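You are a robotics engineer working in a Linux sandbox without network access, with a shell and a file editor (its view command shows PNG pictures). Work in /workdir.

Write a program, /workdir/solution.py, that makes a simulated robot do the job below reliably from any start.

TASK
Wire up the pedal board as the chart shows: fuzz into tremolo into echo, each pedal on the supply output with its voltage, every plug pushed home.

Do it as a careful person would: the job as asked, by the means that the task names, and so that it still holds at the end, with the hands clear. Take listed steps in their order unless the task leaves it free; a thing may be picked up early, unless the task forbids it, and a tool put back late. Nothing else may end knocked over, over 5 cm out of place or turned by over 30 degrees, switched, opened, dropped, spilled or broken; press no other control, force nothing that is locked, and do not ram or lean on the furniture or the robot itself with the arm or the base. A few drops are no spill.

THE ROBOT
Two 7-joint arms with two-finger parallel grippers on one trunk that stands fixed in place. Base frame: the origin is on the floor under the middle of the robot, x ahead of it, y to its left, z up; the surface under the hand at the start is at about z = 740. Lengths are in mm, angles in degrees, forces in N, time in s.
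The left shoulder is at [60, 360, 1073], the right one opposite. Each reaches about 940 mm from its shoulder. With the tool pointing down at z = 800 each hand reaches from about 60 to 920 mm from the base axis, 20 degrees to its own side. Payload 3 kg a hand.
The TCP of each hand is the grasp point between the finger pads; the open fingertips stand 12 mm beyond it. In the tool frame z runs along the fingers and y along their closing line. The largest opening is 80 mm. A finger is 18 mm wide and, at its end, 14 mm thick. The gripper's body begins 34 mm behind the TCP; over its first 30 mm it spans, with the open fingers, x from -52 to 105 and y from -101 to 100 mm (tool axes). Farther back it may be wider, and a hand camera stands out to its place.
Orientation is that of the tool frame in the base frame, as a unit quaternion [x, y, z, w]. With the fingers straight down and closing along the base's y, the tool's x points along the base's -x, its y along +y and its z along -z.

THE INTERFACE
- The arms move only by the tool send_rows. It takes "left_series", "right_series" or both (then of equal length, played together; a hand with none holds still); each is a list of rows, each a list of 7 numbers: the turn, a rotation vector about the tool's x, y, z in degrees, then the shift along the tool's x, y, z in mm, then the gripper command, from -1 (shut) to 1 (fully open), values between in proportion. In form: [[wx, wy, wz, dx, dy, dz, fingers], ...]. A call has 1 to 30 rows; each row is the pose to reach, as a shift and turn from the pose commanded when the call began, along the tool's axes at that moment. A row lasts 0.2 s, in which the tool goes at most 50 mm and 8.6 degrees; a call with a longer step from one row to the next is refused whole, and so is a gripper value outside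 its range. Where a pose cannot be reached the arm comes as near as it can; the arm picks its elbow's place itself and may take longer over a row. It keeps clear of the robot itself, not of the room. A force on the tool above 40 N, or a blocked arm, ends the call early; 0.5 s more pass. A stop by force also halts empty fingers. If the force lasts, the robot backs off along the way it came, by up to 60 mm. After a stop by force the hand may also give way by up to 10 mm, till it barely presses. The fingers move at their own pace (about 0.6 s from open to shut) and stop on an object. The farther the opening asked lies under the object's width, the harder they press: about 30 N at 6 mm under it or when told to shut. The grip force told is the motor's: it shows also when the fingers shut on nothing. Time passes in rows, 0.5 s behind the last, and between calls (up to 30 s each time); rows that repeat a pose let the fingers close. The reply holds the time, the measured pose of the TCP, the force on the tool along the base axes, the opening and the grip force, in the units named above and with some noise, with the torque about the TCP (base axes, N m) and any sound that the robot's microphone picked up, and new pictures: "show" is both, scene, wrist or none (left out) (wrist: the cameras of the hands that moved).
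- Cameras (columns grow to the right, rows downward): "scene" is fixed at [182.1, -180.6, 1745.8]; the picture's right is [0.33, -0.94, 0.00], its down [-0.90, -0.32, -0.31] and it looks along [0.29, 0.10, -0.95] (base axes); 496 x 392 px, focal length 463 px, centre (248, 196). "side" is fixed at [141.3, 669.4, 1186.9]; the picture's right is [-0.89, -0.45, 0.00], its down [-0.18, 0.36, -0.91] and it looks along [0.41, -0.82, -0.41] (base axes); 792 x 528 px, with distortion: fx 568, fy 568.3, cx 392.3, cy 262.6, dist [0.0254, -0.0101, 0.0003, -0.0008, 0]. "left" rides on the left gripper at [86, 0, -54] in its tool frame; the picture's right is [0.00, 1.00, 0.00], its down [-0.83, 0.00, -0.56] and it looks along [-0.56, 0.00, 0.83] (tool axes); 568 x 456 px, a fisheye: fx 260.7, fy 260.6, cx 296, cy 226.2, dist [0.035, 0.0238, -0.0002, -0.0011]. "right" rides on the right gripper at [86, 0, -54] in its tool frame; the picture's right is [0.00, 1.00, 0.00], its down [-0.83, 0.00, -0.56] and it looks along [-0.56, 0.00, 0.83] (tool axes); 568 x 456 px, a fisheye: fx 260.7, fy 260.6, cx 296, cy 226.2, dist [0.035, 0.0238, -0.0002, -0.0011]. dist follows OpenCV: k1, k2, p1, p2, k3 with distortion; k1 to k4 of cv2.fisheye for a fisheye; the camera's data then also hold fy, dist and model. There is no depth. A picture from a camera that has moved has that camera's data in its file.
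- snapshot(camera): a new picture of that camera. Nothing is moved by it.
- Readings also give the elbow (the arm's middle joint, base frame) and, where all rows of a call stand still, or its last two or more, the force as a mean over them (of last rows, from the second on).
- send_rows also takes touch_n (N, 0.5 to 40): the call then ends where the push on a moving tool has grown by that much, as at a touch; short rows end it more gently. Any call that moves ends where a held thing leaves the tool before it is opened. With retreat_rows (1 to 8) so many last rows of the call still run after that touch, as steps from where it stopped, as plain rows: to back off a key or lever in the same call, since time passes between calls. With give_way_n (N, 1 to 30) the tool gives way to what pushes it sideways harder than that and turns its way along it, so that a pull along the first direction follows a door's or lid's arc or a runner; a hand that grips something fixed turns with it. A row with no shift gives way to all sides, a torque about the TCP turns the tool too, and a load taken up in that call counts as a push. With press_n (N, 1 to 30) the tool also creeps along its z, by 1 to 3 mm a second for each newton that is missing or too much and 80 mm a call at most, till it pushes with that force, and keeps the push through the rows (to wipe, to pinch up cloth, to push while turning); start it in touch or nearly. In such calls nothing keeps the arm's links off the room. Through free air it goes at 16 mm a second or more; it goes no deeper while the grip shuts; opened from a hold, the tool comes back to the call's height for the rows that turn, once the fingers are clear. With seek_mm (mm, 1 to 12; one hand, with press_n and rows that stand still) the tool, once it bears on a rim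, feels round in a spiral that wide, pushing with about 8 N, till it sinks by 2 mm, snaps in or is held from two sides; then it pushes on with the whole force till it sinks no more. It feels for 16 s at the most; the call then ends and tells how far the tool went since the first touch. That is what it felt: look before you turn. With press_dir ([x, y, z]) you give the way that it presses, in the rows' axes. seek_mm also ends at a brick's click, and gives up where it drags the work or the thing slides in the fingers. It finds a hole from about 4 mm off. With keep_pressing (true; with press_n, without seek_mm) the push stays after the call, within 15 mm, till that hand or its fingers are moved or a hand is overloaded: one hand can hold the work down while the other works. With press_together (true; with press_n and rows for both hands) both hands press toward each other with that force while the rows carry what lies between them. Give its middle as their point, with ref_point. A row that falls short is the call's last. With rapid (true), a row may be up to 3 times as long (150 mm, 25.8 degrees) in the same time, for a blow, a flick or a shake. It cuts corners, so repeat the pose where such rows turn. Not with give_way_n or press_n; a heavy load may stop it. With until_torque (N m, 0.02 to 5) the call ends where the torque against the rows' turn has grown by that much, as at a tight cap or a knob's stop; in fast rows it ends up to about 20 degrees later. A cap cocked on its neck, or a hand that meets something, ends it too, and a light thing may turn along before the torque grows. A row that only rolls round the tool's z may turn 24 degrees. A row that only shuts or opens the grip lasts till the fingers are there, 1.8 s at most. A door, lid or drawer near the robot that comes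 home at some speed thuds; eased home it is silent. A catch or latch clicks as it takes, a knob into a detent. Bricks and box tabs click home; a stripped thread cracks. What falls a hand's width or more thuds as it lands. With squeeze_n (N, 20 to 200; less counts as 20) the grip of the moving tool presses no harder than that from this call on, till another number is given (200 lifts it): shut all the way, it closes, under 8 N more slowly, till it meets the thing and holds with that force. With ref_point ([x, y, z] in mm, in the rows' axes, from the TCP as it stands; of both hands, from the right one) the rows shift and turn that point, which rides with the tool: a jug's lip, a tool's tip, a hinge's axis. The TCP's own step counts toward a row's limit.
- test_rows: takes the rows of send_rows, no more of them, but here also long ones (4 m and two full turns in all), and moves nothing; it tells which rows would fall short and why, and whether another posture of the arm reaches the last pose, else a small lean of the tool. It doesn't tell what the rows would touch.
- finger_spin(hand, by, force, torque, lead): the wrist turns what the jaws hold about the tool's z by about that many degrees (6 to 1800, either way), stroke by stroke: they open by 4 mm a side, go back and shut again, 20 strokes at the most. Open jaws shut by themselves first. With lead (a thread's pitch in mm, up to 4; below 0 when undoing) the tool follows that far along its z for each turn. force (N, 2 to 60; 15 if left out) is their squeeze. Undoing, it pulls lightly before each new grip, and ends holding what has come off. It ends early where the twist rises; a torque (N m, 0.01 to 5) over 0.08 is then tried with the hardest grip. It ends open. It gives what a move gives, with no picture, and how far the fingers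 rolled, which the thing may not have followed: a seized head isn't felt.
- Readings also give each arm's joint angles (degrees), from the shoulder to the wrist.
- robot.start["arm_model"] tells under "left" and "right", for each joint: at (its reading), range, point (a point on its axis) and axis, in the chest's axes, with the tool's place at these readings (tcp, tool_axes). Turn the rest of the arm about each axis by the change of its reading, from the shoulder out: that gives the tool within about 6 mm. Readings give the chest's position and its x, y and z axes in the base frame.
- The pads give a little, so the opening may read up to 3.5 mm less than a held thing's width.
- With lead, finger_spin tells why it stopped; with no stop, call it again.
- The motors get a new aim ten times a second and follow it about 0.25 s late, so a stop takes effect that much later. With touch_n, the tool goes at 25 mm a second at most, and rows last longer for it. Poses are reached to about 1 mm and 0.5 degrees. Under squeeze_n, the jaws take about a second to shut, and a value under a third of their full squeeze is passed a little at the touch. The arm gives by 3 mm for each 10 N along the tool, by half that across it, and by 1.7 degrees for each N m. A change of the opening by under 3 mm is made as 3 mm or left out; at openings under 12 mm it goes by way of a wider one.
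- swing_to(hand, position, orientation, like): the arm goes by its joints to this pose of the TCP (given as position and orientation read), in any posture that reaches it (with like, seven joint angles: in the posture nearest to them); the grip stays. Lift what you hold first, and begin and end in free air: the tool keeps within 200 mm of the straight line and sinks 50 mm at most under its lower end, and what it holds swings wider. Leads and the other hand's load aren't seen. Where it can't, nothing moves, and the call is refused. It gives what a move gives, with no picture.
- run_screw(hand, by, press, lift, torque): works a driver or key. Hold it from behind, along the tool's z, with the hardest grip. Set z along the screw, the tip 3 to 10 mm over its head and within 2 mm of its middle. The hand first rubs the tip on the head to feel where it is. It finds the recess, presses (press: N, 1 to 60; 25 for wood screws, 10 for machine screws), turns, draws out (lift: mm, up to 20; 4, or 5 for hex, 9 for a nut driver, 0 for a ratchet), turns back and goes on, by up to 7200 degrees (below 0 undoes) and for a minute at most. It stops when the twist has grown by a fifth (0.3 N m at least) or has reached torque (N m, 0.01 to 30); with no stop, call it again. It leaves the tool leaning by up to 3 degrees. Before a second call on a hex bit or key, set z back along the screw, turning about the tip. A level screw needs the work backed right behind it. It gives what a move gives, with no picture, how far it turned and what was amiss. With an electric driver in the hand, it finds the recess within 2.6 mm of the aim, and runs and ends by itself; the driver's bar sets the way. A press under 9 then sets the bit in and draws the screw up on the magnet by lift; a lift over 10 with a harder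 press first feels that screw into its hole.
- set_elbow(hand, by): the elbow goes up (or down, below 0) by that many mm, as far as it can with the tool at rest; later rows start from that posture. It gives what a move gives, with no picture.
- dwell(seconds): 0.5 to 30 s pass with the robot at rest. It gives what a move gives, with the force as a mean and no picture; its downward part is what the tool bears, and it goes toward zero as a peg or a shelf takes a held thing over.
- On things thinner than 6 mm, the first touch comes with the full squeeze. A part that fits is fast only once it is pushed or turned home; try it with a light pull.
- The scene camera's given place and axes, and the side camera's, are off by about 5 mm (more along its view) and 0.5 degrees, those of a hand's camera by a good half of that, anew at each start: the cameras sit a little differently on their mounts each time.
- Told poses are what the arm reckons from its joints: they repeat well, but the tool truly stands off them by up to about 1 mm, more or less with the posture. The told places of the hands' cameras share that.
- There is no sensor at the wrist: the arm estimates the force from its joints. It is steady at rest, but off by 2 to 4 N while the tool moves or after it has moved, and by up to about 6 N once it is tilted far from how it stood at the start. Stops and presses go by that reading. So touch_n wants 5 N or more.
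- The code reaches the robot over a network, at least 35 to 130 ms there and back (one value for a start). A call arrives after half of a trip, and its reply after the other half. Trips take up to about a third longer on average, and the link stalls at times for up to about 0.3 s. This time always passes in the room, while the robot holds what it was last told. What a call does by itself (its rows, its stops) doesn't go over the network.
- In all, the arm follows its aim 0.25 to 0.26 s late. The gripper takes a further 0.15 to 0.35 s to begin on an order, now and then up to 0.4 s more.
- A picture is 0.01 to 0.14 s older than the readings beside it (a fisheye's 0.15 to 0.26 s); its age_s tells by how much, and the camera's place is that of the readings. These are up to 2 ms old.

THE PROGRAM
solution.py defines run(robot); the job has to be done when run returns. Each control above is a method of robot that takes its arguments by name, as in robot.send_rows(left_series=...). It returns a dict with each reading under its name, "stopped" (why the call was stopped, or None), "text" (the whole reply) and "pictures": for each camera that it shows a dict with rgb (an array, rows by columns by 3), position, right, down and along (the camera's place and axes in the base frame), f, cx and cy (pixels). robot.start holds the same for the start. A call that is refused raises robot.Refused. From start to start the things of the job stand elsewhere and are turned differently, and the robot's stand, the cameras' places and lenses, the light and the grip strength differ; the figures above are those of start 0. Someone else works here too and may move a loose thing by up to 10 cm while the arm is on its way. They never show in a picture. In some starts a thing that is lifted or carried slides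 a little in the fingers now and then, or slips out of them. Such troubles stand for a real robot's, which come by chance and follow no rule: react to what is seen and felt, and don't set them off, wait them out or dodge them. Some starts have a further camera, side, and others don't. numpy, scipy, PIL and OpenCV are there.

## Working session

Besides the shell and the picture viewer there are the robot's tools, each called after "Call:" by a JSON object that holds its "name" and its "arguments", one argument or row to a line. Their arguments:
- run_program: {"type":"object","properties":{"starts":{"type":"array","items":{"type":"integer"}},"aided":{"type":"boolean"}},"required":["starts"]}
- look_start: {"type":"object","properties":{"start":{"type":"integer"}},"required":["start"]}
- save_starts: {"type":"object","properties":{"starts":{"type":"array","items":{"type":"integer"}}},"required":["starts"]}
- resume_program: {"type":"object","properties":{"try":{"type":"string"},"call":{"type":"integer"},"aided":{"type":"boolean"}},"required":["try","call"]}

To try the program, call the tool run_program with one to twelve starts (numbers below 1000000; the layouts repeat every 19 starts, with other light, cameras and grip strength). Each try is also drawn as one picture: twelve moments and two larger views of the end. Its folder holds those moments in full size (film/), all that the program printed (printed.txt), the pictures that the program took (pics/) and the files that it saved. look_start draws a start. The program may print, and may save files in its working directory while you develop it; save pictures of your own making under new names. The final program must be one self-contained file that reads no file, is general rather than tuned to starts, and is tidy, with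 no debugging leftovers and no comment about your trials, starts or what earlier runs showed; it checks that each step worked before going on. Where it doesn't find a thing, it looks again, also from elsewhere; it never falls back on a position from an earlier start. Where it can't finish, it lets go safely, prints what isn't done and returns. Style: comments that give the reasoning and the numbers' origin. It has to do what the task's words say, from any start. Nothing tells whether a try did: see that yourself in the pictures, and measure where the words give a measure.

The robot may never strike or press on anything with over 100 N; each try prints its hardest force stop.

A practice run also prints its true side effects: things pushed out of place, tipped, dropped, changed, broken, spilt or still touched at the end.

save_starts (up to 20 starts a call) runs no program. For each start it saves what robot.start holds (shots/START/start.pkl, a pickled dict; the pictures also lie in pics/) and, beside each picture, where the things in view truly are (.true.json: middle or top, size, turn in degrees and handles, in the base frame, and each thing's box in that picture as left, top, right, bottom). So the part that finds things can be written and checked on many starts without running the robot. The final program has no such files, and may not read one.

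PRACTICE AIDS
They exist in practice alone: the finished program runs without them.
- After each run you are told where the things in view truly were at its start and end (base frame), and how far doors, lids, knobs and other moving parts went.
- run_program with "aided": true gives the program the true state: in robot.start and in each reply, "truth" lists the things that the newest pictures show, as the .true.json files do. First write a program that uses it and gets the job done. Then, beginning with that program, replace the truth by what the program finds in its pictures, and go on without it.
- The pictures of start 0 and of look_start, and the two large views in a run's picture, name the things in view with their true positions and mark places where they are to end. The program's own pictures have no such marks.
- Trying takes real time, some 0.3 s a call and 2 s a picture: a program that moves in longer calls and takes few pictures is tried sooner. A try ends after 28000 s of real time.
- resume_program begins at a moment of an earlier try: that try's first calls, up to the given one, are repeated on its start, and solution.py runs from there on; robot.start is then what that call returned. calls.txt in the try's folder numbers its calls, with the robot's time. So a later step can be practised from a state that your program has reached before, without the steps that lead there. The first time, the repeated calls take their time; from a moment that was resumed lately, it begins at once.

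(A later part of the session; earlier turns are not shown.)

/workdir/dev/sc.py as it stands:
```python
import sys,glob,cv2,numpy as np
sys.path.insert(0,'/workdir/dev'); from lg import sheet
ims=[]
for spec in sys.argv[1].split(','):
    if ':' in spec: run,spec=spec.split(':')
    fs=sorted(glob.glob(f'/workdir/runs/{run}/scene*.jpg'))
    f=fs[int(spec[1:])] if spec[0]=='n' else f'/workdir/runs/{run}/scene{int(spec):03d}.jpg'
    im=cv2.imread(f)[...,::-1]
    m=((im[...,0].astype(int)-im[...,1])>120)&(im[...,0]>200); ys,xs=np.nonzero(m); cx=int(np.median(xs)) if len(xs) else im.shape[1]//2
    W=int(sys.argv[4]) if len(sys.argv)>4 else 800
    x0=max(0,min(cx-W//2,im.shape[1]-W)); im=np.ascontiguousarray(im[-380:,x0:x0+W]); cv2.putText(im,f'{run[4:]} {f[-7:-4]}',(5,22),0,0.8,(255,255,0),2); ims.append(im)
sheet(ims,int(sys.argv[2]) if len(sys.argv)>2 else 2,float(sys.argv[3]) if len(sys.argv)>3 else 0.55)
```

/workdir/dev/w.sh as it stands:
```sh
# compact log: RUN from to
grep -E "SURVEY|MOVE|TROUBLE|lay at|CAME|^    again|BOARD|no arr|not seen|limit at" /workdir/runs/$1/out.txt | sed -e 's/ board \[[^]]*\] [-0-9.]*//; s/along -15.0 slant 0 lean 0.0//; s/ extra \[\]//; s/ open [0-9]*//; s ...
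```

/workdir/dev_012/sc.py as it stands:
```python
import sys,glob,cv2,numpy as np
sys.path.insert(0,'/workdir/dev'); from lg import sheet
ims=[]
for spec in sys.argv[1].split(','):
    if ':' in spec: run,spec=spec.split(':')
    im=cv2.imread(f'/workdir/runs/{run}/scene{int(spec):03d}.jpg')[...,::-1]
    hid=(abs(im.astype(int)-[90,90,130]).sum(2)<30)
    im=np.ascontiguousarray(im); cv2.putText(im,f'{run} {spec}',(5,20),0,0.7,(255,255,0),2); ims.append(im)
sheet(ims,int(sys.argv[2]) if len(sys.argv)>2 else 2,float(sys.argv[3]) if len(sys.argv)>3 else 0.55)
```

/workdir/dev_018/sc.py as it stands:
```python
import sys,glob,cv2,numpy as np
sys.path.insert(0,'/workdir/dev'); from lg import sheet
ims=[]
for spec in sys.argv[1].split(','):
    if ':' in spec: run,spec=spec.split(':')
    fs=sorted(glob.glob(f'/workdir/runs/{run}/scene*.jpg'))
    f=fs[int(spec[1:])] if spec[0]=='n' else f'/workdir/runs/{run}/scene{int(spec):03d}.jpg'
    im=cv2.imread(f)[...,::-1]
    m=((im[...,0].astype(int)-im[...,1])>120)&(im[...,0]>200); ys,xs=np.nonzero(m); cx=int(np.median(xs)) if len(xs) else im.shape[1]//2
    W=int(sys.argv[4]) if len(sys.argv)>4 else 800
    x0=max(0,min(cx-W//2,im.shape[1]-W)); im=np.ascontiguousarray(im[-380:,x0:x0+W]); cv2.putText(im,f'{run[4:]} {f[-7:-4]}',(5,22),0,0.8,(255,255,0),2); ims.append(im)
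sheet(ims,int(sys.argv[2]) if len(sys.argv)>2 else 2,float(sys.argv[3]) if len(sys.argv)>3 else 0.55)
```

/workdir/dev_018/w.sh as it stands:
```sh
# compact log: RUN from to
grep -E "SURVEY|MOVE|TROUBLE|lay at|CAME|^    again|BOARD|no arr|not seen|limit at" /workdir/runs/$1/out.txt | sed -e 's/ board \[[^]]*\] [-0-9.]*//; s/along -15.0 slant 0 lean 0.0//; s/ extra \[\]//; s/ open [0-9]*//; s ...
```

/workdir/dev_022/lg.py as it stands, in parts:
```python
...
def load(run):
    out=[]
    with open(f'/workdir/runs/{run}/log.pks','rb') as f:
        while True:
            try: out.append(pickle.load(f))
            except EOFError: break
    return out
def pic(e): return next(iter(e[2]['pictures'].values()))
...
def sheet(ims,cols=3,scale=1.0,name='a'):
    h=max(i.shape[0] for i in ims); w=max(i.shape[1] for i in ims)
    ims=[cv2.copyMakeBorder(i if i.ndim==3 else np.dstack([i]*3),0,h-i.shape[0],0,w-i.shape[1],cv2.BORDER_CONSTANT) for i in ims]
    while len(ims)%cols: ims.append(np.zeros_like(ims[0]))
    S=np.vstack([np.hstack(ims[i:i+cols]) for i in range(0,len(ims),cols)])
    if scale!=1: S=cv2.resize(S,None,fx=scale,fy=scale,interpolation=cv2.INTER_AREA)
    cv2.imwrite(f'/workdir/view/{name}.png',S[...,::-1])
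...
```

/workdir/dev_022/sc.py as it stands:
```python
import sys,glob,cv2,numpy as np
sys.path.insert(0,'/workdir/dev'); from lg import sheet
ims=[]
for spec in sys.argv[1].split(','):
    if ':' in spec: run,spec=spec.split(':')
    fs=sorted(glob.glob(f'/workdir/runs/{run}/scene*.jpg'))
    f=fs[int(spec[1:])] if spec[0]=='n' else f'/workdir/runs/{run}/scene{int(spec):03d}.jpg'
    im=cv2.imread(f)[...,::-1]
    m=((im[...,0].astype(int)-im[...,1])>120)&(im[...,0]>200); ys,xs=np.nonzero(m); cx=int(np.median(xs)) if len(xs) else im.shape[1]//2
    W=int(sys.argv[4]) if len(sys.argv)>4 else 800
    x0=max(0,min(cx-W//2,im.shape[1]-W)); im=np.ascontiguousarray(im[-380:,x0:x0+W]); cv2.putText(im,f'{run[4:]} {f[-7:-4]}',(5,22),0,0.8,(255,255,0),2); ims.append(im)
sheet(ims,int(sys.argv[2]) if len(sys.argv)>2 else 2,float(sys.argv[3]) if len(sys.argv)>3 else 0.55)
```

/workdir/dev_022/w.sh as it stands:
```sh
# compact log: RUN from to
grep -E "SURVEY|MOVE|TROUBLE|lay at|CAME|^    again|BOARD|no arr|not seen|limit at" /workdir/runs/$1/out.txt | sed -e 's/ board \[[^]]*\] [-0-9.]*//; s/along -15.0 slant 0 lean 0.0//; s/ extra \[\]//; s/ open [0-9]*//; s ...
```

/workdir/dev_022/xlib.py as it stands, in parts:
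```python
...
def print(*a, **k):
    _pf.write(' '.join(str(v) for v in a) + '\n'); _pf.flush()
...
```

Call:
{"name": "run_program", "arguments": {
  "starts": [96,98,100,101,103,106,107,110,111,112,113,99],
  "aided": false
}}

```text
start 96: the program ran to its end; ended at 1403 s after 465 calls; force stops 0; side effects: none; picture: runs/023_start96/film.png
truly, at the start (base frame, mm): red patch lead middle [524.0, -144.0, 744.0]; red patch plug middle [500.0, -7.0, 746.0], turned -180.0 degrees; red patch plug middle [541.0, -7.0, 747.0], turned 176.0 degrees; red patch lead middle [428.0, -108.0, 744.0]; red patch plug middle [426.0, 30.0, 746.0], turned 171.0 degrees; red patch plug middle [468.0, 24.0, 747.0], turned 167.0 degrees; black power lead middle [632.0, -567.0, 743.0]; black power plug middle [496.0, -594.0, 745.0], turned -91.0 degrees; black power plug middle [497.0, -554.0, 745.0], turned -87.0 degrees; black power lead middle [568.0, -550.0, 743.0]; black power plug middle [448.0, -501.0, 745.0], turned -123.0 degrees; black power plug middle [470.0, -468.0, 745.0], turned -123.0 degrees; black power lead middle [647.0, -176.0, 742.0]; black power plug middle [577.0, -56.0, 745.0], turned -158.0 degrees; black power plug middle [614.0, -41.0, 745.0], turned -158.0 degrees
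truly, at the end (base frame, mm): red patch lead middle [521.0, -223.0, 770.0]; red patch plug middle [658.0, -211.0, 780.0], turned -96.0 degrees; red patch plug middle [653.0, -259.0, 780.0], turned 83.0 degrees; red patch lead middle [548.0, -167.0, 762.0]; red patch plug middle [677.0, -40.0, 780.0], turned 83.0 degrees; red patch plug middle [646.0, -320.0, 780.0], turned 83.0 degrees; black power lead middle [583.0, -23.0, 764.0]; black power plug middle [677.0, 40.0, 780.0], turned 83.0 degrees; black power plug middle [664.0, -70.0, 780.0], turned -97.0 degrees; black power lead middle [588.0, -59.0, 780.0]; black power plug middle [680.0, 71.0, 780.0], turned -96.0 degrees; black power plug middle [652.0, -179.0, 780.0], turned -95.0 degrees; black power lead middle [615.0, -139.0, 765.0]; black power plug middle [673.0, 8.0, 780.0], turned 81.0 degrees; black power plug middle [639.0, -288.0, 780.0], turned 84.0 degrees
Not done: the plug in supply 12 V may not be home

start 98: the program ran to its end; ended at 1380 s after 442 calls; force stops 0; side effects: none; picture: runs/023_start98/film.png
truly, at the start (base frame, mm): red patch lead middle [474.0, -44.0, 744.0]; red patch plug middle [450.0, 93.0, 746.0], turned -180.0 degrees; red patch plug middle [492.0, 93.0, 747.0], turned 175.0 degrees; red patch lead middle [369.0, -125.0, 744.0]; red patch plug middle [369.0, 14.0, 746.0], turned 170.0 degrees; red patch plug middle [411.0, 7.0, 747.0], turned 166.0 degrees; black power lead middle [688.0, -446.0, 742.0]; black power plug middle [549.0, -457.0, 745.0], turned -98.0 degrees; black power plug middle [555.0, -419.0, 745.0], turned 83.0 degrees; black power lead middle [530.0, -380.0, 742.0]; black power plug middle [401.0, -396.0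, 745.0], turned -96.0 degrees; black power plug middle [405.0, -357.0, 745.0], turned -96.0 degrees; black power lead middle [592.0, -13.0, 742.0]; black power plug middle [527.0, 109.0, 745.0], turned -160.0 degrees; black power plug middle [565.0, 123.0, 745.0], turned -160.0 degrees; pedal board middle [695.0, 23.0, 780.0], turned -95.0 degrees
truly, at the end (base frame, mm): red patch lead middle [523.0, -15.0, 770.0]; red patch plug middle [635.0, 119.0, 780.0], turned 86.0 degrees; red patch plug middle [613.0, -162.0, 780.0], turned 85.0 degrees; red patch lead middle [508.0, -44.0, 763.0]; red patch plug middle [622.0, -52.0, 780.0], turned 85.0 degrees; red patch plug middle [618.0, -100.0, 780.0], turned 85.0 degrees; black power lead middle [525.0, 64.0, 765.0]; black power plug middle [614.0, -20.0, 780.0], turned 87.0 degrees; black power plug middle [634.0, 231.0, 780.0], turned -93.0 degrees; black power lead middle [538.0, 99.0, 769.0]; black power plug middle [631.0, 199.0, 780.0], turned 86.0 degrees; black power plug middle [623.0, 89.0, 780.0], turned 85.0 degrees; black power lead middle [548.0, 27.0, 761.0]; black power plug middle [629.0, 167.0, 780.0], turned -78.0 degrees; black power plug middle [605.0, -130.0, 780.0], turned 84.0 degrees
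Not done: the plug in tremolo 18 V may not be home

start 100: the program ran to its end; ended at 1920 s after 601 calls; force stops 1, the hardest at 40 N; side effects: none; picture: runs/023_start100/film.png
truly, at the start (base frame, mm): red patch lead middle [470.0, -44.0, 745.0]; red patch plug middle [449.0, 93.0, 746.0], turned -180.0 degrees; red patch plug middle [491.0, 93.0, 747.0], turned 177.0 degrees; red patch lead middle [441.0, 55.0, 744.0]; red patch plug middle [404.0, 189.0, 746.0], turned -174.0 degrees; red patch plug middle [446.0, 193.0, 746.0], turned -174.0 degrees; black power lead middle [636.0, -412.0, 743.0]; black power plug middle [513.0, -475.0, 745.0], turned -73.0 degrees; black power plug middle [501.0, -437.0, 745.0], turned -73.0 degrees; black power lead middle [631.0, -342.0, 742.0]; black power plug middle [515.0, -398.0, 745.0], turned -75.0 degrees; black power plug middle [505.0, -360.0, 745.0], turned -75.0 degrees; black power lead middle [614.0, 64.0, 742.0]; black power plug middle [534.0, 176.0, 745.0], turned -153.0 degrees; black power plug middle [570.0, 195.0, 745.0], turned -153.0 degrees; pedal board middle [670.0, -38.0, 780.0], turned -89.0 degrees
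truly, at the end (base frame, mm): red patch lead middle [472.0, -149.0, 759.0]; red patch plug middle [606.0, -119.0, 780.0], turned 89.0 degrees; red patch plug middle [606.0, -167.0, 780.0], turned 90.0 degrees; red patch lead middle [493.0, -88.0, 764.0]; red patch plug middle [605.0, 53.0, 780.0], turned 89.0 degrees; red patch plug middle [607.0, -228.0, 780.0], turned 90.0 degrees; black power lead middle [522.0, 37.0, 765.0]; black power plug middle [595.0, 22.0, 780.0], turned 90.0 degrees; black power plug middle [595.0, 132.0, 780.0], turned 90.0 degrees; black power lead middle [542.0, 35.0, 763.0]; black power plug middle [595.0, 164.0, 780.0], turned 89.0 degrees; black power plug middle [596.0, -88.0, 780.0], turned 90.0 degrees; black power lead middle [512.0, -38.0, 767.0]; black power plug middle [595.0, 100.0, 780.0], turned 90.0 degrees; black power plug middle [596.0, -198.0, 780.0], turned 93.0 degrees
All five leads are plugged in and home.

start 101: the program ran to its end; ended at 2720 s after 855 calls; force stops 0; side effects: none; picture: runs/023_start101/film.png
truly, at the start (base frame, mm): red patch lead middle [402.0, 67.0, 746.0]; red patch plug middle [451.0, 196.0, 746.0], turned 148.0 degrees; red patch plug middle [485.0, 176.0, 746.0], turned 148.0 degrees; red patch lead middle [437.0, 21.0, 747.0]; red patch plug middle [337.0, 116.0, 746.0], turned -145.0 degrees; red patch plug middle [368.0, 141.0, 746.0], turned -146.0 degrees; black power lead middle [509.0, -373.0, 743.0]; black power plug middle [411.0, -471.0, 745.0], turned -54.0 degrees; black power plug middle [388.0, -439.0, 745.0], turned -54.0 degrees; black power lead middle [569.0, -332.0, 744.0]; black power plug middle [449.0, -378.0, 745.0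], turned -76.0 degrees; black power plug middle [441.0, -339.0, 745.0], turned -79.0 degrees; black power lead middle [506.0, -134.0, 742.0]; black power plug middle [464.0, -3.0, 745.0], turned -168.0 degrees; black power plug middle [503.0, 5.0, 745.0], turned -168.0 degrees; pedal board middle [615.0, -5.0, 780.0], turned -92.0 degrees
truly, at the end (base frame, mm): red patch lead middle [478.0, -19.0, 758.0]; red patch plug middle [556.0, -118.0, 780.0], turned -102.0 degrees; red patch plug middle [565.0, -71.0, 780.0], turned -101.0 degrees; red patch lead middle [472.0, -31.0, 773.0]; red patch plug middle [599.0, 97.0, 780.0], turned -101.0 degrees; red patch plug middle [543.0, -179.0, 780.0], turned -102.0 degrees; black power lead middle [531.0, 163.0, 764.0]; black power plug middle [611.0, 208.0, 780.0], turned 77.0 degrees; black power plug middle [604.0, 177.0, 780.0], turned -101.0 degrees; black power lead middle [511.0, 88.0, 770.0]; black power plug middle [583.0, 69.0, 780.0], turned -101.0 degrees; black power plug middle [561.0, -39.0, 780.0], turned 79.0 degrees; black power lead middle [537.0, 19.0, 772.0]; black power plug middle [598.0, 146.0, 780.0], turned -101.0 degrees; black power plug middle [540.0, -146.0, 780.0], turned 80.0 degrees
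All five leads are plugged in and home.

start 103: the program ran to its end; ended at 950 s after 305 calls; force stops 0; side effects: none; picture: runs/023_start103/film.png
truly, at the start (base frame, mm): red patch lead middle [423.0, -94.0, 746.0]; red patch plug middle [400.0, 43.0, 746.0], turned -180.0 degrees; red patch plug middle [440.0, 43.0, 746.0], turned 178.0 degrees; red patch lead middle [346.0, -83.0, 744.0]; red patch plug middle [318.0, 53.0, 746.0], turned -178.0 degrees; red patch plug middle [359.0, 55.0, 747.0], turned 179.0 degrees; black power lead middle [606.0, -478.0, 742.0]; black power plug middle [475.0, -525.0, 745.0], turned -82.0 degrees; black power plug middle [469.0, -486.0, 745.0], turned -82.0 degrees; black power lead middle [491.0, -403.0, 742.0]; black power plug middle [372.0, -452.0, 745.0], turned -79.0 degrees; black power plug middle [364.0, -413.0, 745.0], turned -79.0 degrees; black power lead middle [488.0, -192.0, 742.0]; black power plug middle [452.0, -57.0, 745.0], turned -177.0 degrees; black power plug middle [492.0, -55.0, 745.0], turned -177.0 degrees; pedal board middle [612.0, -79.0, 780.0], turned -89.0 degrees
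truly, at the end (base frame, mm): red patch lead middle [411.0, -187.0, 773.0]; red patch plug middle [546.0, -161.0, 780.0], turned -89.0 degrees; red patch plug middle [547.0, -209.0, 780.0], turned 90.0 degrees; red patch lead middle [432.0, -134.0, 760.0]; red patch plug middle [544.0, 11.0, 780.0], turned 91.0 degrees; red patch plug middle [548.0, -271.0, 780.0], turned 90.0 degrees; black power lead middle [419.0, -6.0, 765.0]; black power plug middle [532.0, 90.0, 781.0], turned 93.0 degrees; black power plug middle [534.0, -20.0, 780.0], turned 93.0 degrees; black power lead middle [446.0, -5.0, 759.0]; black power plug middle [532.0, 122.0, 780.0], turned -89.0 degrees; black power plug middle [536.0, -130.0, 780.0], turned 90.0 degrees; black power lead middle [458.0, -95.0, 763.0]; black power plug middle [537.0, -240.0, 780.0], turned 92.0 degrees; black power plug middle [533.0, 58.0, 780.0], turned 89.0 degrees
All five leads are plugged in and home.

start 106: the program ran to its end; ended at 2638 s after 785 calls; force stops 0; side effects: none; picture: runs/023_start106/film.png
truly, at the start (base frame, mm): red patch lead middle [359.0, -213.0, 744.0]; red patch plug middle [354.0, -75.0, 746.0], turned 172.0 degrees; red patch plug middle [395.0, -80.0, 747.0], turned 169.0 degrees; red patch lead middle [289.0, -81.0, 733.0]; red patch plug middle [313.0, 50.0, 746.0], turned -14.0 degrees; red patch plug middle [351.0, 41.0, 746.0], turned -14.0 degrees; black power lead middle [557.0, -468.0, 742.0]; black power plug middle [444.0, -547.0, 745.0], turned -63.0 degrees; black power plug middle [426.0, -511.0, 745.0], turned -63.0 degrees; black power lead middle [576.0, -427.0, 743.0]; black power plug middle [447.0, -439.0, 745.0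], turned -95.0 degrees; black power plug middle [451.0, -399.0, 745.0], turned -95.0 degrees; black power lead middle [533.0, -120.0, 742.0]; black power plug middle [467.0, 1.0, 745.0], turned -160.0 degrees; black power plug middle [505.0, 15.0, 745.0], turned -160.0 degrees; pedal board middle [636.0, -70.0, 780.0], turned -88.0 degrees
truly, at the end (base frame, mm): red patch lead middle [437.0, -180.0, 763.0]; red patch plug middle [571.0, -153.0, 780.0], turned 91.0 degrees; red patch plug middle [573.0, -200.0, 780.0], turned 91.0 degrees; red patch lead middle [457.0, -124.0, 766.0]; red patch plug middle [566.0, 19.0, 780.0], turned 92.0 degrees; red patch plug middle [575.0, -262.0, 780.0], turned -87.0 degrees; black power lead middle [557.0, -468.0, 742.0]; black power plug middle [444.0, -547.0, 745.0], turned -63.0 degrees; black power plug middle [426.0, -511.0, 745.0], turned -64.0 degrees; black power lead middle [319.0, -323.0, 747.0]; black power plug middle [408.0, -374.0, 749.0], turned -90.0 degrees; black power plug middle [463.0, -334.0, 745.0], turned -120.0 degrees; black power lead middle [518.0, -88.0, 771.0]; black power plug middle [554.0, 66.0, 780.0], turned -99.0 degrees; black power plug middle [564.0, -232.0, 780.0], turned 92.0 degrees
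Giving up: no plug would go in.
Not done: fuzz 9 V to supply 9 V; echo 12 V to supply 12 V

start 107: the program ran to its end; ended at 1156 s after 379 calls; force stops 0; side effects: none; picture: runs/023_start107/film.png
truly, at the start (base frame, mm): red patch lead middle [384.0, -222.0, 745.0]; red patch plug middle [362.0, -86.0, 746.0], turned -180.0 degrees; red patch plug middle [409.0, -83.0, 746.0], turned 174.0 degrees; red patch lead middle [318.0, -31.0, 744.0]; red patch plug middle [324.0, 108.0, 746.0], turned 168.0 degrees; red patch plug middle [364.0, 99.0, 747.0], turned 165.0 degrees; black power lead middle [433.0, -540.0, 742.0]; black power plug middle [300.0, -580.0, 745.0], turned -83.0 degrees; black power plug middle [295.0, -540.0, 745.0], turned -83.0 degrees; black power lead middle [412.0, -442.0, 742.0]; black power plug middle [298.0, -502.0, 745.0], turned -73.0 degrees; black power plug middle [286.0, -464.0, 745.0], turned -73.0 degrees; black power lead middle [418.0, -120.0, 743.0]; black power plug middle [424.0, 19.0, 745.0], turned 168.0 degrees; black power plug middle [463.0, 10.0, 745.0], turned 167.0 degrees; pedal board middle [577.0, -78.0, 780.0], turned -85.0 degrees
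truly, at the end (base frame, mm): red patch lead middle [401.0, -139.0, 760.0]; red patch plug middle [501.0, 7.0, 780.0], turned 95.0 degrees; red patch plug middle [527.0, -273.0, 780.0], turned 95.0 degrees; red patch lead middle [401.0, -157.0, 779.0]; red patch plug middle [517.0, -164.0, 780.0], turned 95.0 degrees; red patch plug middle [521.0, -212.0, 780.0], turned 95.0 degrees; black power lead middle [387.0, -34.0, 769.0]; black power plug middle [481.0, 117.0, 780.0], turned -85.0 degrees; black power plug middle [504.0, -134.0, 780.0], turned 100.0 degrees; black power lead middle [401.0, -112.0, 767.0]; black power plug middle [514.0, -244.0, 780.0], turned 94.0 degrees; black power plug middle [487.0, 52.0, 780.0], turned 94.0 degrees; black power lead middle [378.0, -25.0, 754.0]; black power plug middle [484.0, 85.0, 780.0], turned 92.0 degrees; black power plug middle [494.0, -25.0, 780.0], turned 94.0 degrees
All five leads are plugged in and home.

start 110: the program ran to its end; ended at 2025 s after 626 calls; force stops 0; side effects: none; picture: runs/023_start110/film.png
truly, at the start (base frame, mm): red patch lead middle [510.0, 5.0, 745.0]; red patch plug middle [481.0, 138.0, 746.0], turned -177.0 degrees; red patch plug middle [505.0, 142.0, 746.0], turned -174.0 degrees; red patch lead middle [525.0, 109.0, 744.0]; red patch plug middle [475.0, 238.0, 746.0], turned -168.0 degrees; red patch plug middle [514.0, 247.0, 746.0], turned -168.0 degrees; black power lead middle [629.0, -377.0, 742.0]; black power plug middle [496.0, -414.0, 745.0], turned -85.0 degrees; black power plug middle [492.0, -374.0, 745.0], turned -85.0 degrees; black power lead middle [586.0, -291.0, 742.0]; black power plug middle [464.0, -333.0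, 745.0], turned -82.0 degrees; black power plug middle [458.0, -293.0, 745.0], turned -82.0 degrees; black power lead middle [599.0, 32.0, 742.0]; black power plug middle [564.0, 167.0, 745.0], turned -178.0 degrees; black power plug middle [604.0, 168.0, 745.0], turned -178.0 degrees; pedal board middle [716.0, 4.0, 780.0], turned -93.0 degrees
truly, at the end (base frame, mm): red patch lead middle [543.0, -28.0, 759.0]; red patch plug middle [641.0, -185.0, 780.0], turned 87.0 degrees; red patch plug middle [653.0, 97.0, 780.0], turned 87.0 degrees; red patch lead middle [540.0, -51.0, 758.0]; red patch plug middle [646.0, -75.0, 780.0], turned -93.0 degrees; red patch plug middle [644.0, -123.0, 780.0], turned 87.0 degrees; black power lead middle [562.0, 59.0, 773.0]; black power plug middle [637.0, -43.0, 780.0], turned 86.0 degrees; black power plug middle [648.0, 208.0, 780.0], turned -90.0 degrees; black power lead middle [584.0, 39.0, 775.0]; black power plug middle [646.0, 176.0, 780.0], turned -92.0 degrees; black power plug middle [641.0, 66.0, 780.0], turned 87.0 degrees; black power lead middle [567.0, -15.0, 766.0]; black power plug middle [632.0, -153.0, 780.0], turned 87.0 degrees; black power plug middle [645.0, 145.0, 780.0], turned -91.0 degrees
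Not done: the plug in tremolo 18 V may not be home

start 111: the program ran to its end; ended at 1123 s after 363 calls; force stops 0; side effects: none; picture: runs/023_start111/film.png
truly, at the start (base frame, mm): red patch lead middle [473.0, 147.0, 745.0]; red patch plug middle [447.0, 283.0, 746.0], turned -179.0 degrees; red patch plug middle [488.0, 283.0, 746.0], turned -180.0 degrees; red patch lead middle [419.0, 107.0, 746.0]; red patch plug middle [362.0, 233.0, 746.0], turned -165.0 degrees; red patch plug middle [402.0, 244.0, 746.0], turned -166.0 degrees; black power lead middle [560.0, -268.0, 742.0]; black power plug middle [469.0, -374.0, 745.0], turned -53.0 degrees; black power plug middle [445.0, -342.0, 745.0], turned -53.0 degrees; black power lead middle [447.0, -207.0, 742.0]; black power plug middle [341.0, -281.0, 745.0], turned -67.0 degrees; black power plug middle [325.0, -244.0, 745.0], turned -67.0 degrees; black power lead middle [494.0, 21.0, 743.0]; black power plug middle [472.0, 158.0, 745.0], turned 178.0 degrees; black power plug middle [512.0, 156.0, 745.0], turned 178.0 degrees; pedal board middle [635.0, 87.0, 780.0], turned -95.0 degrees
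truly, at the end (base frame, mm): red patch lead middle [472.0, -14.0, 763.0]; red patch plug middle [556.0, -35.0, 780.0], turned 84.0 degrees; red patch plug middle [561.0, 13.0, 780.0], turned 85.0 degrees; red patch lead middle [454.0, 42.0, 770.0]; red patch plug middle [577.0, 184.0, 780.0], turned -95.0 degrees; red patch plug middle [549.0, -97.0, 780.0], turned 84.0 degrees; black power lead middle [442.0, 181.0, 765.0]; black power plug middle [574.0, 263.0, 781.0], turned -93.0 degrees; black power plug middle [564.0, 154.0, 780.0], turned 86.0 degrees; black power lead middle [486.0, 178.0, 767.0]; black power plug middle [577.0, 295.0, 780.0], turned -95.0 degrees; black power plug middle [553.0, 44.0, 780.0], turned 85.0 degrees; black power lead middle [504.0, 67.0, 772.0]; black power plug middle [571.0, 231.0, 780.0], turned 83.0 degrees; black power plug middle [543.0, -65.0, 780.0], turned 85.0 degrees
All five leads are plugged in and home.

start 112: the program ran to its end; ended at 1234 s after 388 calls; force stops 0; side effects: none; picture: runs/023_start112/film.png
truly, at the start (base frame, mm): red patch lead middle [516.0, -119.0, 744.0]; red patch plug middle [478.0, 8.0, 746.0], turned -175.0 degrees; red patch plug middle [491.0, 19.0, 747.0], turned -169.0 degrees; red patch lead middle [423.0, 21.0, 744.0]; red patch plug middle [439.0, 158.0, 746.0], turned 168.0 degrees; red patch plug middle [478.0, 149.0, 746.0], turned 168.0 degrees; black power lead middle [512.0, -458.0, 742.0]; black power plug middle [373.0, -466.0, 745.0], turned -99.0 degrees; black power plug middle [379.0, -427.0, 745.0], turned -99.0 degrees; black power lead middle [611.0, -358.0, 742.0]; black power plug middle [486.0, -390.0, 745.0], turned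 -87.0 degrees; black power plug middle [484.0, -350.0, 745.0], turned -87.0 degrees; black power lead middle [625.0, -83.0, 742.0]; black power plug middle [539.0, 25.0, 745.0], turned -149.0 degrees; black power plug middle [573.0, 45.0, 745.0], turned -149.0 degrees; pedal board middle [698.0, -59.0, 780.0], turned -94.0 degrees
truly, at the end (base frame, mm): red patch lead middle [541.0, -115.0, 772.0]; red patch plug middle [638.0, 37.0, 780.0], turned 87.0 degrees; red patch plug middle [616.0, -244.0, 780.0], turned 86.0 degrees; red patch lead middle [490.0, -140.0, 758.0]; red patch plug middle [625.0, -135.0, 780.0], turned 83.0 degrees; red patch plug middle [621.0, -183.0, 780.0], turned 83.0 degrees; black power lead middle [506.0, 66.0, 758.0]; black power plug middle [634.0, 116.0, 780.0], turned -95.0 degrees; black power plug middle [626.0, 7.0, 780.0], turned 86.0 degrees; black power lead middle [556.0, 31.0, 762.0]; black power plug middle [637.0, 148.0, 780.0], turned 85.0 degrees; black power plug middle [617.0, -103.0, 780.0], turned 85.0 degrees; black power lead middle [548.0, -68.0, 763.0]; black power plug middle [632.0, 85.0, 780.0], turned -94.0 degrees; black power plug middle [609.0, -213.0, 780.0], turned 85.0 degrees
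All five leads are plugged in and home.

start 113: the program ran to its end; ended at 884 s after 289 calls; force stops 0; side effects: none; picture: runs/023_start113/film.png
truly, at the start (base frame, mm): red patch lead middle [372.0, 24.0, 746.0]; red patch plug middle [351.0, 160.0, 746.0], turned -179.0 degrees; red patch plug middle [391.0, 160.0, 746.0], turned 180.0 degrees; red patch lead middle [273.0, -16.0, 744.0]; red patch plug middle [261.0, 122.0, 746.0], turned 175.0 degrees; red patch plug middle [303.0, 119.0, 747.0], turned 171.0 degrees; black power lead middle [421.0, -449.0, 742.0]; black power plug middle [284.0, -433.0, 745.0], turned -107.0 degrees; black power plug middle [296.0, -395.0, 745.0], turned -107.0 degrees; black power lead middle [416.0, -368.0, 742.0]; black power plug middle [287.0, -353.0, 745.0], turned -108.0 degrees; black power plug middle [300.0, -315.0, 745.0], turned -108.0 degrees; black power lead middle [374.0, -71.0, 742.0]; black power plug middle [371.0, 68.0, 745.0], turned 171.0 degrees; black power plug middle [410.0, 62.0, 745.0], turned 171.0 degrees; pedal board middle [568.0, 80.0, 780.0], turned -92.0 degrees
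truly, at the end (base frame, mm): red patch lead middle [361.0, -9.0, 767.0]; red patch plug middle [498.0, 3.0, 780.0], turned -92.0 degrees; red patch plug middle [496.0, -45.0, 780.0], turned 87.0 degrees; red patch lead middle [384.0, 38.0, 762.0]; red patch plug middle [505.0, 174.0, 780.0], turned 87.0 degrees; red patch plug middle [492.0, -107.0, 780.0], turned 86.0 degrees; black power lead middle [388.0, 167.0, 763.0]; black power plug middle [499.0, 254.0, 780.0], turned -92.0 degrees; black power plug middle [494.0, 144.0, 780.0], turned 88.0 degrees; black power lead middle [409.0, 165.0, 765.0]; black power plug middle [500.0, 286.0, 780.0], turned -93.0 degrees; black power plug middle [489.0, 34.0, 780.0], turned 84.0 degrees; black power lead middle [410.0, 74.0, 765.0]; black power plug middle [484.0, -76.0, 780.0], turned 89.0 degrees; black power plug middle [497.0, 222.0, 780.0], turned 88.0 degrees
All five leads are plugged in and home.

start 99: the program ran to its end; ended at 1086 s after 350 calls; force stops 0; side effects: none; picture: runs/023_start99/film.png
truly, at the start (base frame, mm): red patch lead middle [405.0, -2.0, 745.0]; red patch plug middle [417.0, 137.0, 746.0], turned 166.0 degrees; red patch plug middle [458.0, 126.0, 747.0], turned 161.0 degrees; red patch lead middle [385.0, -146.0, 744.0]; red patch plug middle [322.0, -24.0, 746.0], turned -163.0 degrees; red patch plug middle [356.0, -11.0, 747.0], turned -161.0 degrees; black power lead middle [480.0, -555.0, 742.0]; black power plug middle [345.0, -524.0, 745.0], turned -115.0 degrees; black power plug middle [362.0, -488.0, 745.0], turned -115.0 degrees; black power lead middle [494.0, -401.0, 742.0]; black power plug middle [368.0, -432.0, 745.0],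 turned -88.0 degrees; black power plug middle [367.0, -392.0, 745.0], turned -88.0 degrees; black power lead middle [535.0, -128.0, 747.0]; black power plug middle [471.0, -5.0, 745.0], turned -163.0 degrees; black power plug middle [510.0, 7.0, 745.0], turned -163.0 degrees; pedal board middle [632.0, -35.0, 780.0], turned -84.0 degrees
truly, at the end (base frame, mm): red patch lead middle [448.0, -136.0, 756.0]; red patch plug middle [575.0, -123.0, 780.0], turned 96.0 degrees; red patch plug middle [580.0, -171.0, 780.0], turned 96.0 degrees; red patch lead middle [469.0, -114.0, 767.0]; red patch plug middle [556.0, 48.0, 780.0], turned 97.0 degrees; red patch plug middle [587.0, -232.0, 780.0], turned 95.0 degrees; black power lead middle [423.0, 30.0, 760.0]; black power plug middle [537.0, 125.0, 780.0], turned -88.0 degrees; black power plug middle [549.0, 16.0, 780.0], turned 100.0 degrees; black power lead middle [460.0, 27.0, 764.0]; black power plug middle [533.0, 157.0, 780.0], turned 97.0 degrees; black power plug middle [561.0, -93.0, 780.0], turned 97.0 degrees; black power lead middle [485.0, -65.0, 764.0]; black power plug middle [573.0, -202.0, 780.0], turned 96.0 degrees; black power plug middle [540.0, 93.0, 780.0], turned 96.0 degrees
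All five leads are plugged in and home.
```

```bash
cd /workdir/dev; sh w.sh 023_start101 1 130 190 | grep -vE "lay at" | cut -c1-190 | tail -n +18; grep SURVEY ../runs/023_start101/out.txt | sed -e 's/SURVEY \([0-9]*\) pic \([0-9]*\) board \(\[[^]]*\] [-0-9.]*\).*/\2 \3/' | uniq -f3 | tr '\n' ';'
```

```text
S 105 a (-184,80,127) (-195,65,121) | o (-152,-456,-141) (-129,-488,-141) | o (-95,-91,170)0.58 | o (-106,-349,-165) (-96,-387,-165)
 M left lay aside power (-90,-92,170) -> supply 18 V cost 5.8 along -34.0 slant -180 lean 10.0 
  TROUBLE the fingers came down on something
S 115 a (-183,80,127) (-195,68,123) | o (-152,-456,-141) (-127,-487,-141) | o (-96,-92,174)0.58 | o (-105,-348,-166) (-96,-387,-166)
 M left lay aside power (-90,-93,175) -> supply 18 V cost 6.6 along -22.0 slant -180 lean 0.0 
  TROUBLE the fingers came down on something
S 125 a (-185,78,129) (-200,71,125) | o (-153,-456,-141) (-128,-488,-141) | o (-90,-93,175)?0.45 | o (-106,-348,-166) (-97,-387,-167)
 M left lay aside patch (-180,72,131) -> tremolo OUT cost 12.6  
S 135 a (-150,110,121) (-164,108,116) | o (-153,-456,-141) (-128,-487,-141) | o (-106,-93,177)0.54 | o (-106,-348,-165) (-97,-387,-167) extra ['(-74,15,-38)']
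 M left lay aside power (-104,-93,175) -> supply 18 V cost 4.8 along 4.75 slant -180 lean 0.0 
S 140 a (-179,100,116) (-160,105,108) | o (-152,-456,-141) (-128,-488,-141) | o (-156,-100,179) | o (-106,-348,-166) (-96,-387,-166) extra ['(20,-299,34)']
 M right plug in power (-156,-100,-176) -> supply 18 V cost 3.7  
  TROUBLE the fingers came down on something
S 153 a (-194,87,118) (-174,93,108) | o (-142,-468,-138) (-116,-497,-138) | o (-170,-111,1)0.53 | o (-100,-358,-164) (-89,-396,-163)
 M left plug in power (-173,-110,9) -> supply 18 V cost 0.0  
S 159 a (-194,87,118) (-174,91,108) | o (-141,-467,-138) (-114,-497,-138) | o (-161,-138,20) | o (-99,-357,-163) (-88,-396,-162)
 M right plug in power (-160,-136,21) -> supply 18 V cost 0.8  
S 165 a (-209,73,122) (-190,79,111) | o (-129,-479,-135) (-101,-508,-135) | o (-170,-150,10) | o (-93,-367,-160) (-79,-405,-160)
 M right plug in power (-169,-150,8) -> supply 18 V cost 1.6  
S 176 a (-215,66,123) (-196,72,113) | o (-123,-483,-134) (-94,-511,-133) | o (-165,-164,3) | o (-89,-371,-159) (-75,-408,-160)
 M left plug in power (-168,-165,9) -> supply 18 V cost 2.4  
  CAME OUT supply 18 V
S 190 a (-218,61,123) (-200,67,113) | o (-117,-487,-133) (-88,-514,-133) | o (-23,138,-26) | o (-86,-373,-158) (-70,-410,-159)
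 M left lay aside power (-25,139,-28) -> supply 18 V cost 4.1 along -22.0 slant 0 lean 20.0 
S 200 a (-219,61,124) (-200,67,114) | o (-117,-488,-133) (-87,-514,-134) | o (-79,80,1) | o (-85,-375,-157) (-70,-412,-157)
 M left plug in power (-82,80,1) -> supply 18 V cost 0.0  
S 211 a (-220,59,124) (-201,65,114) | o (-117,-487,-133) (-87,-514,-133) | o (-85,-374,-157) (-70,-411,-157)
 M left lay aside patch (-200,61,115) -> tremolo OUT cost 11.8 along -15.0 slant -180 lean 0.0 
S 216 a (-199,98,117) (-179,105,105) | o (-116,-488,-133) (-87,-515,-133) | o (-85,-374,-157) (-70,-411,-157)
 M right lay aside patch (-180,101,105) -> tremolo OUT cost 6.8 along 29.0 slant 0 lean 0.0 
S 221 a (-202,97,129) (-167,134,115) | o (-118,-488,-133) (-89,-516,-132) | o (-86,-375,-157) (-72,-412,-157)
 M right plug in patch (-167,129,113) -> tremolo OUT cost 0.2  
S 227 a (-196,90,111) | o (-121,-487,-134) (-92,-515,-133) | o (-89,-374,-158) (-73,-411,-157)
 M right plug in patch (-196,85,111) -> echo IN cost 0.7  
S 233 o (-121,-486,-133) (-93,-514,-132) | o (-90,-374,-159) (-75,-411,-158)
 M right plug in power (-89,-376,-159) -> fuzz 9 V cost 0.0  
S 239 o (-119,-418,-104) (-100,-461,-84) | o (-75,-422,-75)
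 M right plug in power (-74,-422,-74) -> supply 9 V cost 0.0  
S 245 o (-189,-219,-93) (-149,-235,-75)
 M left plug in power (-189,-219,-92) -> echo 12 V cost 0.0  
S 251 o (-168,-115,-113)
  TROUBLE the power plug is no longer where it lay
S 261 o (-169,-114,-114)
 M left plug in power (-169,-112,-115) -> supply 12 V cost 0.7  
  TROUBLE the fingers came down on something
S 271 o (-180,-97,-128)
 M left plug in power (-179,-97,-127) -> supply 12 V cost 2.5 along -15.0 slant 15 lean 0.0 
  TROUBLE the fingers came down on something
S 281 o (-189,-89,-132)
 M left lay aside power (-187,-88,-133) -> supply 12 V cost 6.0 along 4.75 slant 0 lean 0.0 
S 286 o (-209,-72,-136) extra ['(-145,136,114)']
 M right plug in power (-208,-73,-135) -> supply 12 V cost 0.8  
    again fuzz 9 V 8.8  [ 2.9 -1.6 -1.2]
27 [550.6   4.1] -2.1;37 [550.1   2.7] -2.2;74 [548.8   4. ] -2.7;85 [549.1   3.5] -2.6;95 [549.4   3.3] -2.5;115 [549.2   3.5] -2.6;125 [549.7   3.5] -2.5;153 [560.1   7.8] -5.1;159 [560.    7.1] -5.3;165 [571.7  11.1] -8.1;176 [576.6  12. ] -9.3;190 [580.1  12.1] -10.4;200 [579.9  12.3] -10.5;211 [580.7  12.4] -10.6;221 [581.6  13.1] -10.5;227 [582.6  12.7] -10.3;233 [583.   12.7] -10.2;239 [582.6  12.7] -10.3;245 [584.9  13.4] -10.8;251 [583.7  12.3] -10.9;261 [585.6  13.3] -10.7;271 [583.7  12.2] -10.9;
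```

```bash
cd /workdir/dev; grep -A62 "SURVEY.*pic 140" ../runs/023_start101/out.txt | grep -vE "option|identify|SURVEY" | cut -c1-150; python3 sc.py 023_start101:140,153,165,233,239,245,251,286 4 0.62 760; grep -E "identify power" ../runs/023_start101/out.txt | tail -8
```

```text
  MOVE 1080 right plug in power (-156,-100,-176) -> supply 18 V cost 3.7 along -15.0 slant 0 lean 0.0 open 16 
      call 341 send_rows t 1088.5  | stopped in row 6 (right hand): the force on the tool changed by as much as was asked; the commanded pose now lies
    grasp short 2.6 width 8.6 force [-1.3  1.2  1.7] 
    pre  8.6 [-1.3 -0.1  1.8] [54.7 45.5 -8.6 94.4  9.6 40.8 44. ]
      call 351 send_rows t 1129.9  | stopped in row 3 (right hand): it sank and bears again, or is held from two sides; the commanded pose is now the 
    seek depth 4.5 off [-5.  -1.3  3.7] 0
      push 13.0 -3.2 F [-12.7  -3.5   5.4] 0
      push 14.5 1.2 F [-14.6  -0.9   6.7] 0
      push 16.0 9.9 F [-14.    3.6   3.4] 0
      no snap -9.8 [-1.1 -3.3] False
    lay at (-167,-101,0)
      call 361 send_rows t 1164.8  | stopped in row 7 (right hand): the force on the tool changed by as much as was asked; the commanded pose now lies
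  HAUL tremolo 18 V
    INSPECT tremolo 18 V 0.8 0.85 
      call 369 send_rows t 1179.1  | stopped in row 6 (right hand): the force on the tool changed by as much as was asked; the commanded pose now lies
  TROUBLE the fingers came down on something
      swung [-37.8 -21.8  -1.4 145.   -0.7  57.1 -38.7]
  MOVE 1224 left plug in power (-173,-110,9) -> supply 18 V cost 0.0 along -15.0 slant 0 lean 0.0 open 16 
    grasp short -0.2 width 8.8 force [-0.3 -0.9 -2.8] 
    pre  8.8 [ 0.4 -1.9 -1.7] [ 13.8  26.9   9.3 130.7 -10.5  23.4  27. ]
      call 396 send_rows t 1267.5  | stopped in row 3 (left hand): it sank and bears again, or is held from two sides; the commanded pose is now the m
    seek depth 4.3 off [-5.2 -1.1  2.9] 0
      push 13.0 -4.6 F [-15.6   1.5   4.2] 0
      push 14.5 -3.8 F [-15.5   0.9   2.1] 0
      push 16.0 -2.9 F [-15.2   3.6   3.5] 0
      no snap 2.9 [ 1.2 -2.7] False
    lay at (-164,-139,0)
      swung [ 36.7 -12.    1.1 155.9   0.4  36.3  21.7]
  MOVE 1332 right plug in power (-160,-136,21) -> supply 18 V cost 0.8 along -15.0 slant 0 lean 0.0 open 16 
    grasp short -0.7 width 8.8 force [0.  0.5 3.1] 
    pre  8.8 [-0.3  1.   3.2] [44.1 47.7  2.5 90.2 -2.6 42.3 53.3]
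      call 428 send_rows t 1382.9  | stopped in row 3 (right hand): it sank and bears again, or is held from two sides; the commanded pose is now the 
    seek depth 4.9 off [-4.6 -1.   0.9] 0
      push 13.0 -2.3 F [-13.5   0.3   4.3] 0
      push 14.5 2.9 F [-13.7   0.8   5.8] 0
      push 16.0 12.4 F [-13.2   5.1   2.2] 0
      no snap -12.4 [-1.8  0. ] False
    lay at (-165,-141,0)
  MOVE 1438 right plug in power (-169,-150,8) -> supply 18 V cost 1.6 along -15.0 slant 0 lean 0.0 open 16 
    grasp short 0.3 width 8.8 force [-0.1 -0.3  3. ] 
    pre  8.8 [0.1 1.3 3.1] [ 37.   50.7  10.4  85.4 -11.6  45.1  59.8]
      call 457 send_rows t 1484.0  | stopped in row 3 (right hand): it sank and bears again, or is held from two sides; the commanded pose is now the 
    seek depth 4.5 off [-5.  -1.3  2.6] 0
      push 13.0 -4.0 F [-14.3  -0.6   7.8] 0
      push 14.5 -1.6 F [-14.   -1.3   6.1] 0
      push 16.0 3.1 F [-16.   -0.4   8.2] 0
      no snap -3.0 [ 0.1 -2.7] False
    lay at (-164,-159,0)
  identify power 4 of 4 cost 6 traces 0
  identify power 3 of 3 cost 71 traces 3
  identify power 2 of 2 cost 138 traces 2
  identify power 1 of 1 cost 36 traces 0
  identify power 1 of 1 cost 9 traces 0
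  identify power 1 of 1 cost 23 traces 0
  identify power 1 of 1 cost 22 traces 0
  identify power 2 of 1 cost 5 traces 0
```

View /workdir/view/a.png

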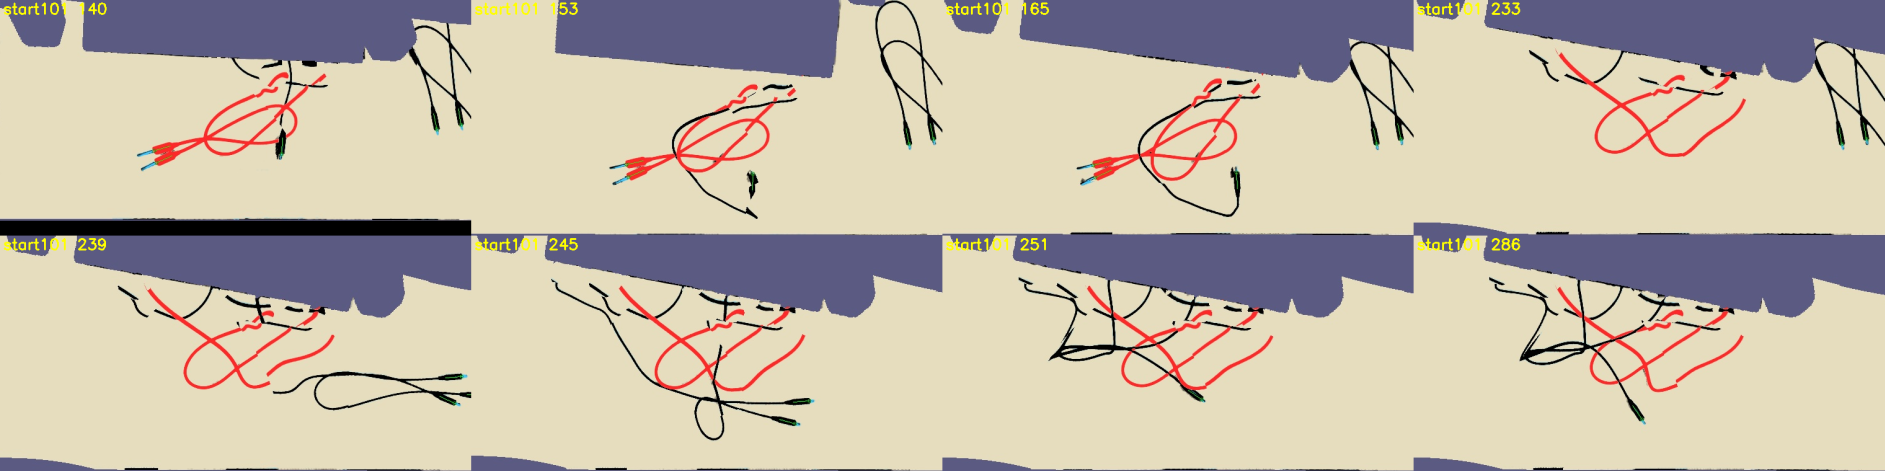

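```bash
cd /workdir/dev; sh w.sh 023_start106 1 60 170 | grep -v "lay at" | cut -c1-170 | tail -n +12; echo; grep -B7 -A3 "limit at" ../runs/023_start100/out.txt | cut -c1-170
```

```text
 M right plug in patch (-216,118,75) -> tremolo OUT cost 0.2  
S 62 o (-157,-481,-155) (-173,-445,-154) | o (-145,-325,171) (-150,-365,172) | a (-257,105,108)
 M right plug in patch (-256,105,108) -> echo IN cost 0.2  
S 68 o (-157,-481,-154) (-173,-445,-154) | o (-145,-325,171) (-150,-365,172)
 M right plug in power (-144,-326,173) -> fuzz 9 V cost 0.0  
    jack not seen
S 75 o (-157,-481,-155) (-173,-444,-155) | o (-146,-312,18) (-158,-392,-138)
 M right plug in power (-157,-391,-137) -> fuzz 9 V cost 0.5 along -15.0 slant 15 lean 0.0 
    jack not seen
S 82 o (-157,-481,-155) (-174,-445,-154) | o (-164,-305,70) (-164,-381,-1)
 M right plug in power (-165,-381,-1) -> fuzz 9 V cost 1.0  
    jack not seen
S 89 o (-157,-480,-154) (-174,-444,-155) | o (-171,-301,97) (-125,-380,-1)
 M right plug in power (-126,-380,0) -> fuzz 9 V cost 1.6  
    jack not seen
S 96 o (-156,-481,-155) (-173,-445,-154) | o (-166,-284,113) (-122,-382,0)
 M right plug in power (-165,-288,114) -> fuzz 9 V cost 0.8  
    jack not seen
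S 103 o (-157,-481,-155) (-174,-445,-154) | o (-166,-281,4) (-140,-365,-71)
 M right plug in power (-164,-282,2) -> fuzz 9 V cost 2.6  
    jack not seen
S 110 o (-156,-481,-154) (-173,-445,-154) | o (-106,-285,-5) (-151,-367,-77)
 M right plug in power (-108,-286,-5) -> fuzz 9 V cost 1.6  
    jack not seen
S 117 o (-157,-482,-154) (-173,-445,-154) | o (-103,-283,-3) (-155,-368,-78)
 M right plug in power (-104,-283,-4) -> fuzz 9 V cost 2.4  
    jack not seen
S 124 o (-156,-481,-154) (-172,-445,-155) | o (-102,-279,-1) (-154,-367,-76)
 M right lay aside power (-154,-366,-76) -> fuzz 9 V cost 3.0  
S 129 o (-156,-481,-155) (-173,-445,-154) | o (-67,-291,-17) (-153,-373,-67)
 M right plug in power (-69,-290,-17) -> fuzz 9 V cost 2.0 along -15.0 slant 0 lean 10.0 
    jack not seen
S 136 o (-156,-481,-154) (-173,-445,-154) | o (-83,-322,-3) (-155,-373,-75)
 M right plug in power (-155,-371,-74) -> fuzz 9 V cost 3.2  
    jack not seen
S 143 o (-157,-481,-154) (-173,-444,-155) | o (-75,-305,-24) (-166,-393,-24)
 M right plug in power (-76,-304,-24) -> fuzz 9 V cost 2.7  

    option power (-106,74,90) supply 12 V 20.2 sweep 5.4
  MOVE 1465 right sweep power (-107,70,89) -> echo 12 V cost 5.9 along -26.0 slant -125 lean 10.0 open 0 [-52.9  36.    0. ]
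  identify power 3 of 2 cost 43 traces 2
SURVEY 1491 pic 172 board [606.3 -35.5] 1.0 o (-157,74,135) (-160,-359,-52) extra ['(-109,-33,-86)']
    option power (-157,74,135) echo 12 V 17.9 plug in 0.3
      swung [ 43.9  12.    0.3 125.7  -0.3  42.3 -93.3]
  MOVE 1505 right plug in power (-155,72,135) -> echo 12 V cost 2.0 along -15.0 slant 0 lean 0.0 open 16 
      call 461 send_rows t 1514.1  | stopped in row 3 (right hand): the force on the tool passed its limit at 40 N (the readings are from after the stop); the commande
    grasp short 1.1 width 0.5 force [ 0.1 -0.2  3. ] 
  TROUBLE the fingers missed the power plug
      swung [-38.8 -22.   -0.2 144.2   0.1  57.9 -39.3]
```

```bash
cd /workdir/dev; python3 - <<'E'
from lg import *
L=load('023_start106'); j=[i for i,e in enumerate(L) if e[0]=='jack' and i>68][:2]; print(j)
ims=[pic(L[i])['rgb'][::-1,::-1] for i in j+[j[1]+1]]
L=load('023_start100'); ims+=[pic(L[172])['rgb'][::-1,::-1]]
sheet(ims,4,0.8)
E
sh w.sh 023_start100 1 80 150 | grep -v "lay at" | cut -c1-130 | grep -vE "^S" | tail -n +3
```

```text
[69, 70]
 M right lay aside power (-36,240,116) -> tremolo 18 V cost 3.8 along -15.0 slant -180 lean 20.0 
 M right plug in patch (-156,233,98) -> tremolo OUT cost 0.5  
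 M right plug in patch (-181,128,95) -> echo IN cost 0.5  
 M right sweep power (-73,232,78) -> tremolo 18 V cost 3.7 along -13.0 slant -90 lean 0.0 [-43.3   7.6   0. ]
 M right plug in power (-115,307,141) -> tremolo 18 V cost 0.0  
 M right plug in power (-147,239,87) -> supply 18 V cost 0.0  
 M right plug in power (-118,-326,-165) -> fuzz 9 V cost 0.0  
 M right lay aside power (-111,-385,-125) -> supply 9 V cost 3.3 along -22.0 slant 0 lean 0.0 
 M right plug in power (-131,-359,-122) -> supply 9 V cost 0.0  
 M right plug in power (-125,-403,-164) -> echo 12 V cost 0.0  
  TROUBLE the power plug is no longer where it lay
  TROUBLE the power plug is no longer where it lay
 M right plug in power (-118,-399,-102) -> echo 12 V cost 1.1  
  TROUBLE the plug slipped out of the fingers
  TROUBLE the hand can't get at the plug
  TROUBLE the hand can't get at the plug
 M left drag power (-17,50,47) -> echo 12 V cost 9.2 along -138.0 slant -106 lean 0.0 [-96.1 -88.1   0. ]
 M left sweep power (-27,52,54) -> echo 12 V cost 9.1 along -42.0 slant -55 lean 20.0 [-71.   -0.3   0. ]
 M right sweep power (-107,70,89) -> echo 12 V cost 5.9 along -26.0 slant -125 lean 10.0 [-52.9  36.    0. ]
 M right plug in power (-155,72,135) -> echo 12 V cost 2.0  
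      call 461 send_rows t 1514.1  | stopped in row 3 (right hand): the force on the tool passed its limit at 40 N (the readings a
  TROUBLE the fingers missed the power plug
 M left plug in power (-146,79,133) -> echo 12 V cost 1.8  
 M right plug in power (-166,135,-1) -> echo 12 V cost 0.0  
 M right plug in power (-142,-259,-66) -> supply 12 V cost 0.0  
    again fuzz 9 V 8.6  [-0.7 -1.9  1.9]
    again supply 18 V 8.6  [-1.9 -1.7  1.2]
    again supply 9 V 8.9  [-1.6 -2.2  1.2]
```

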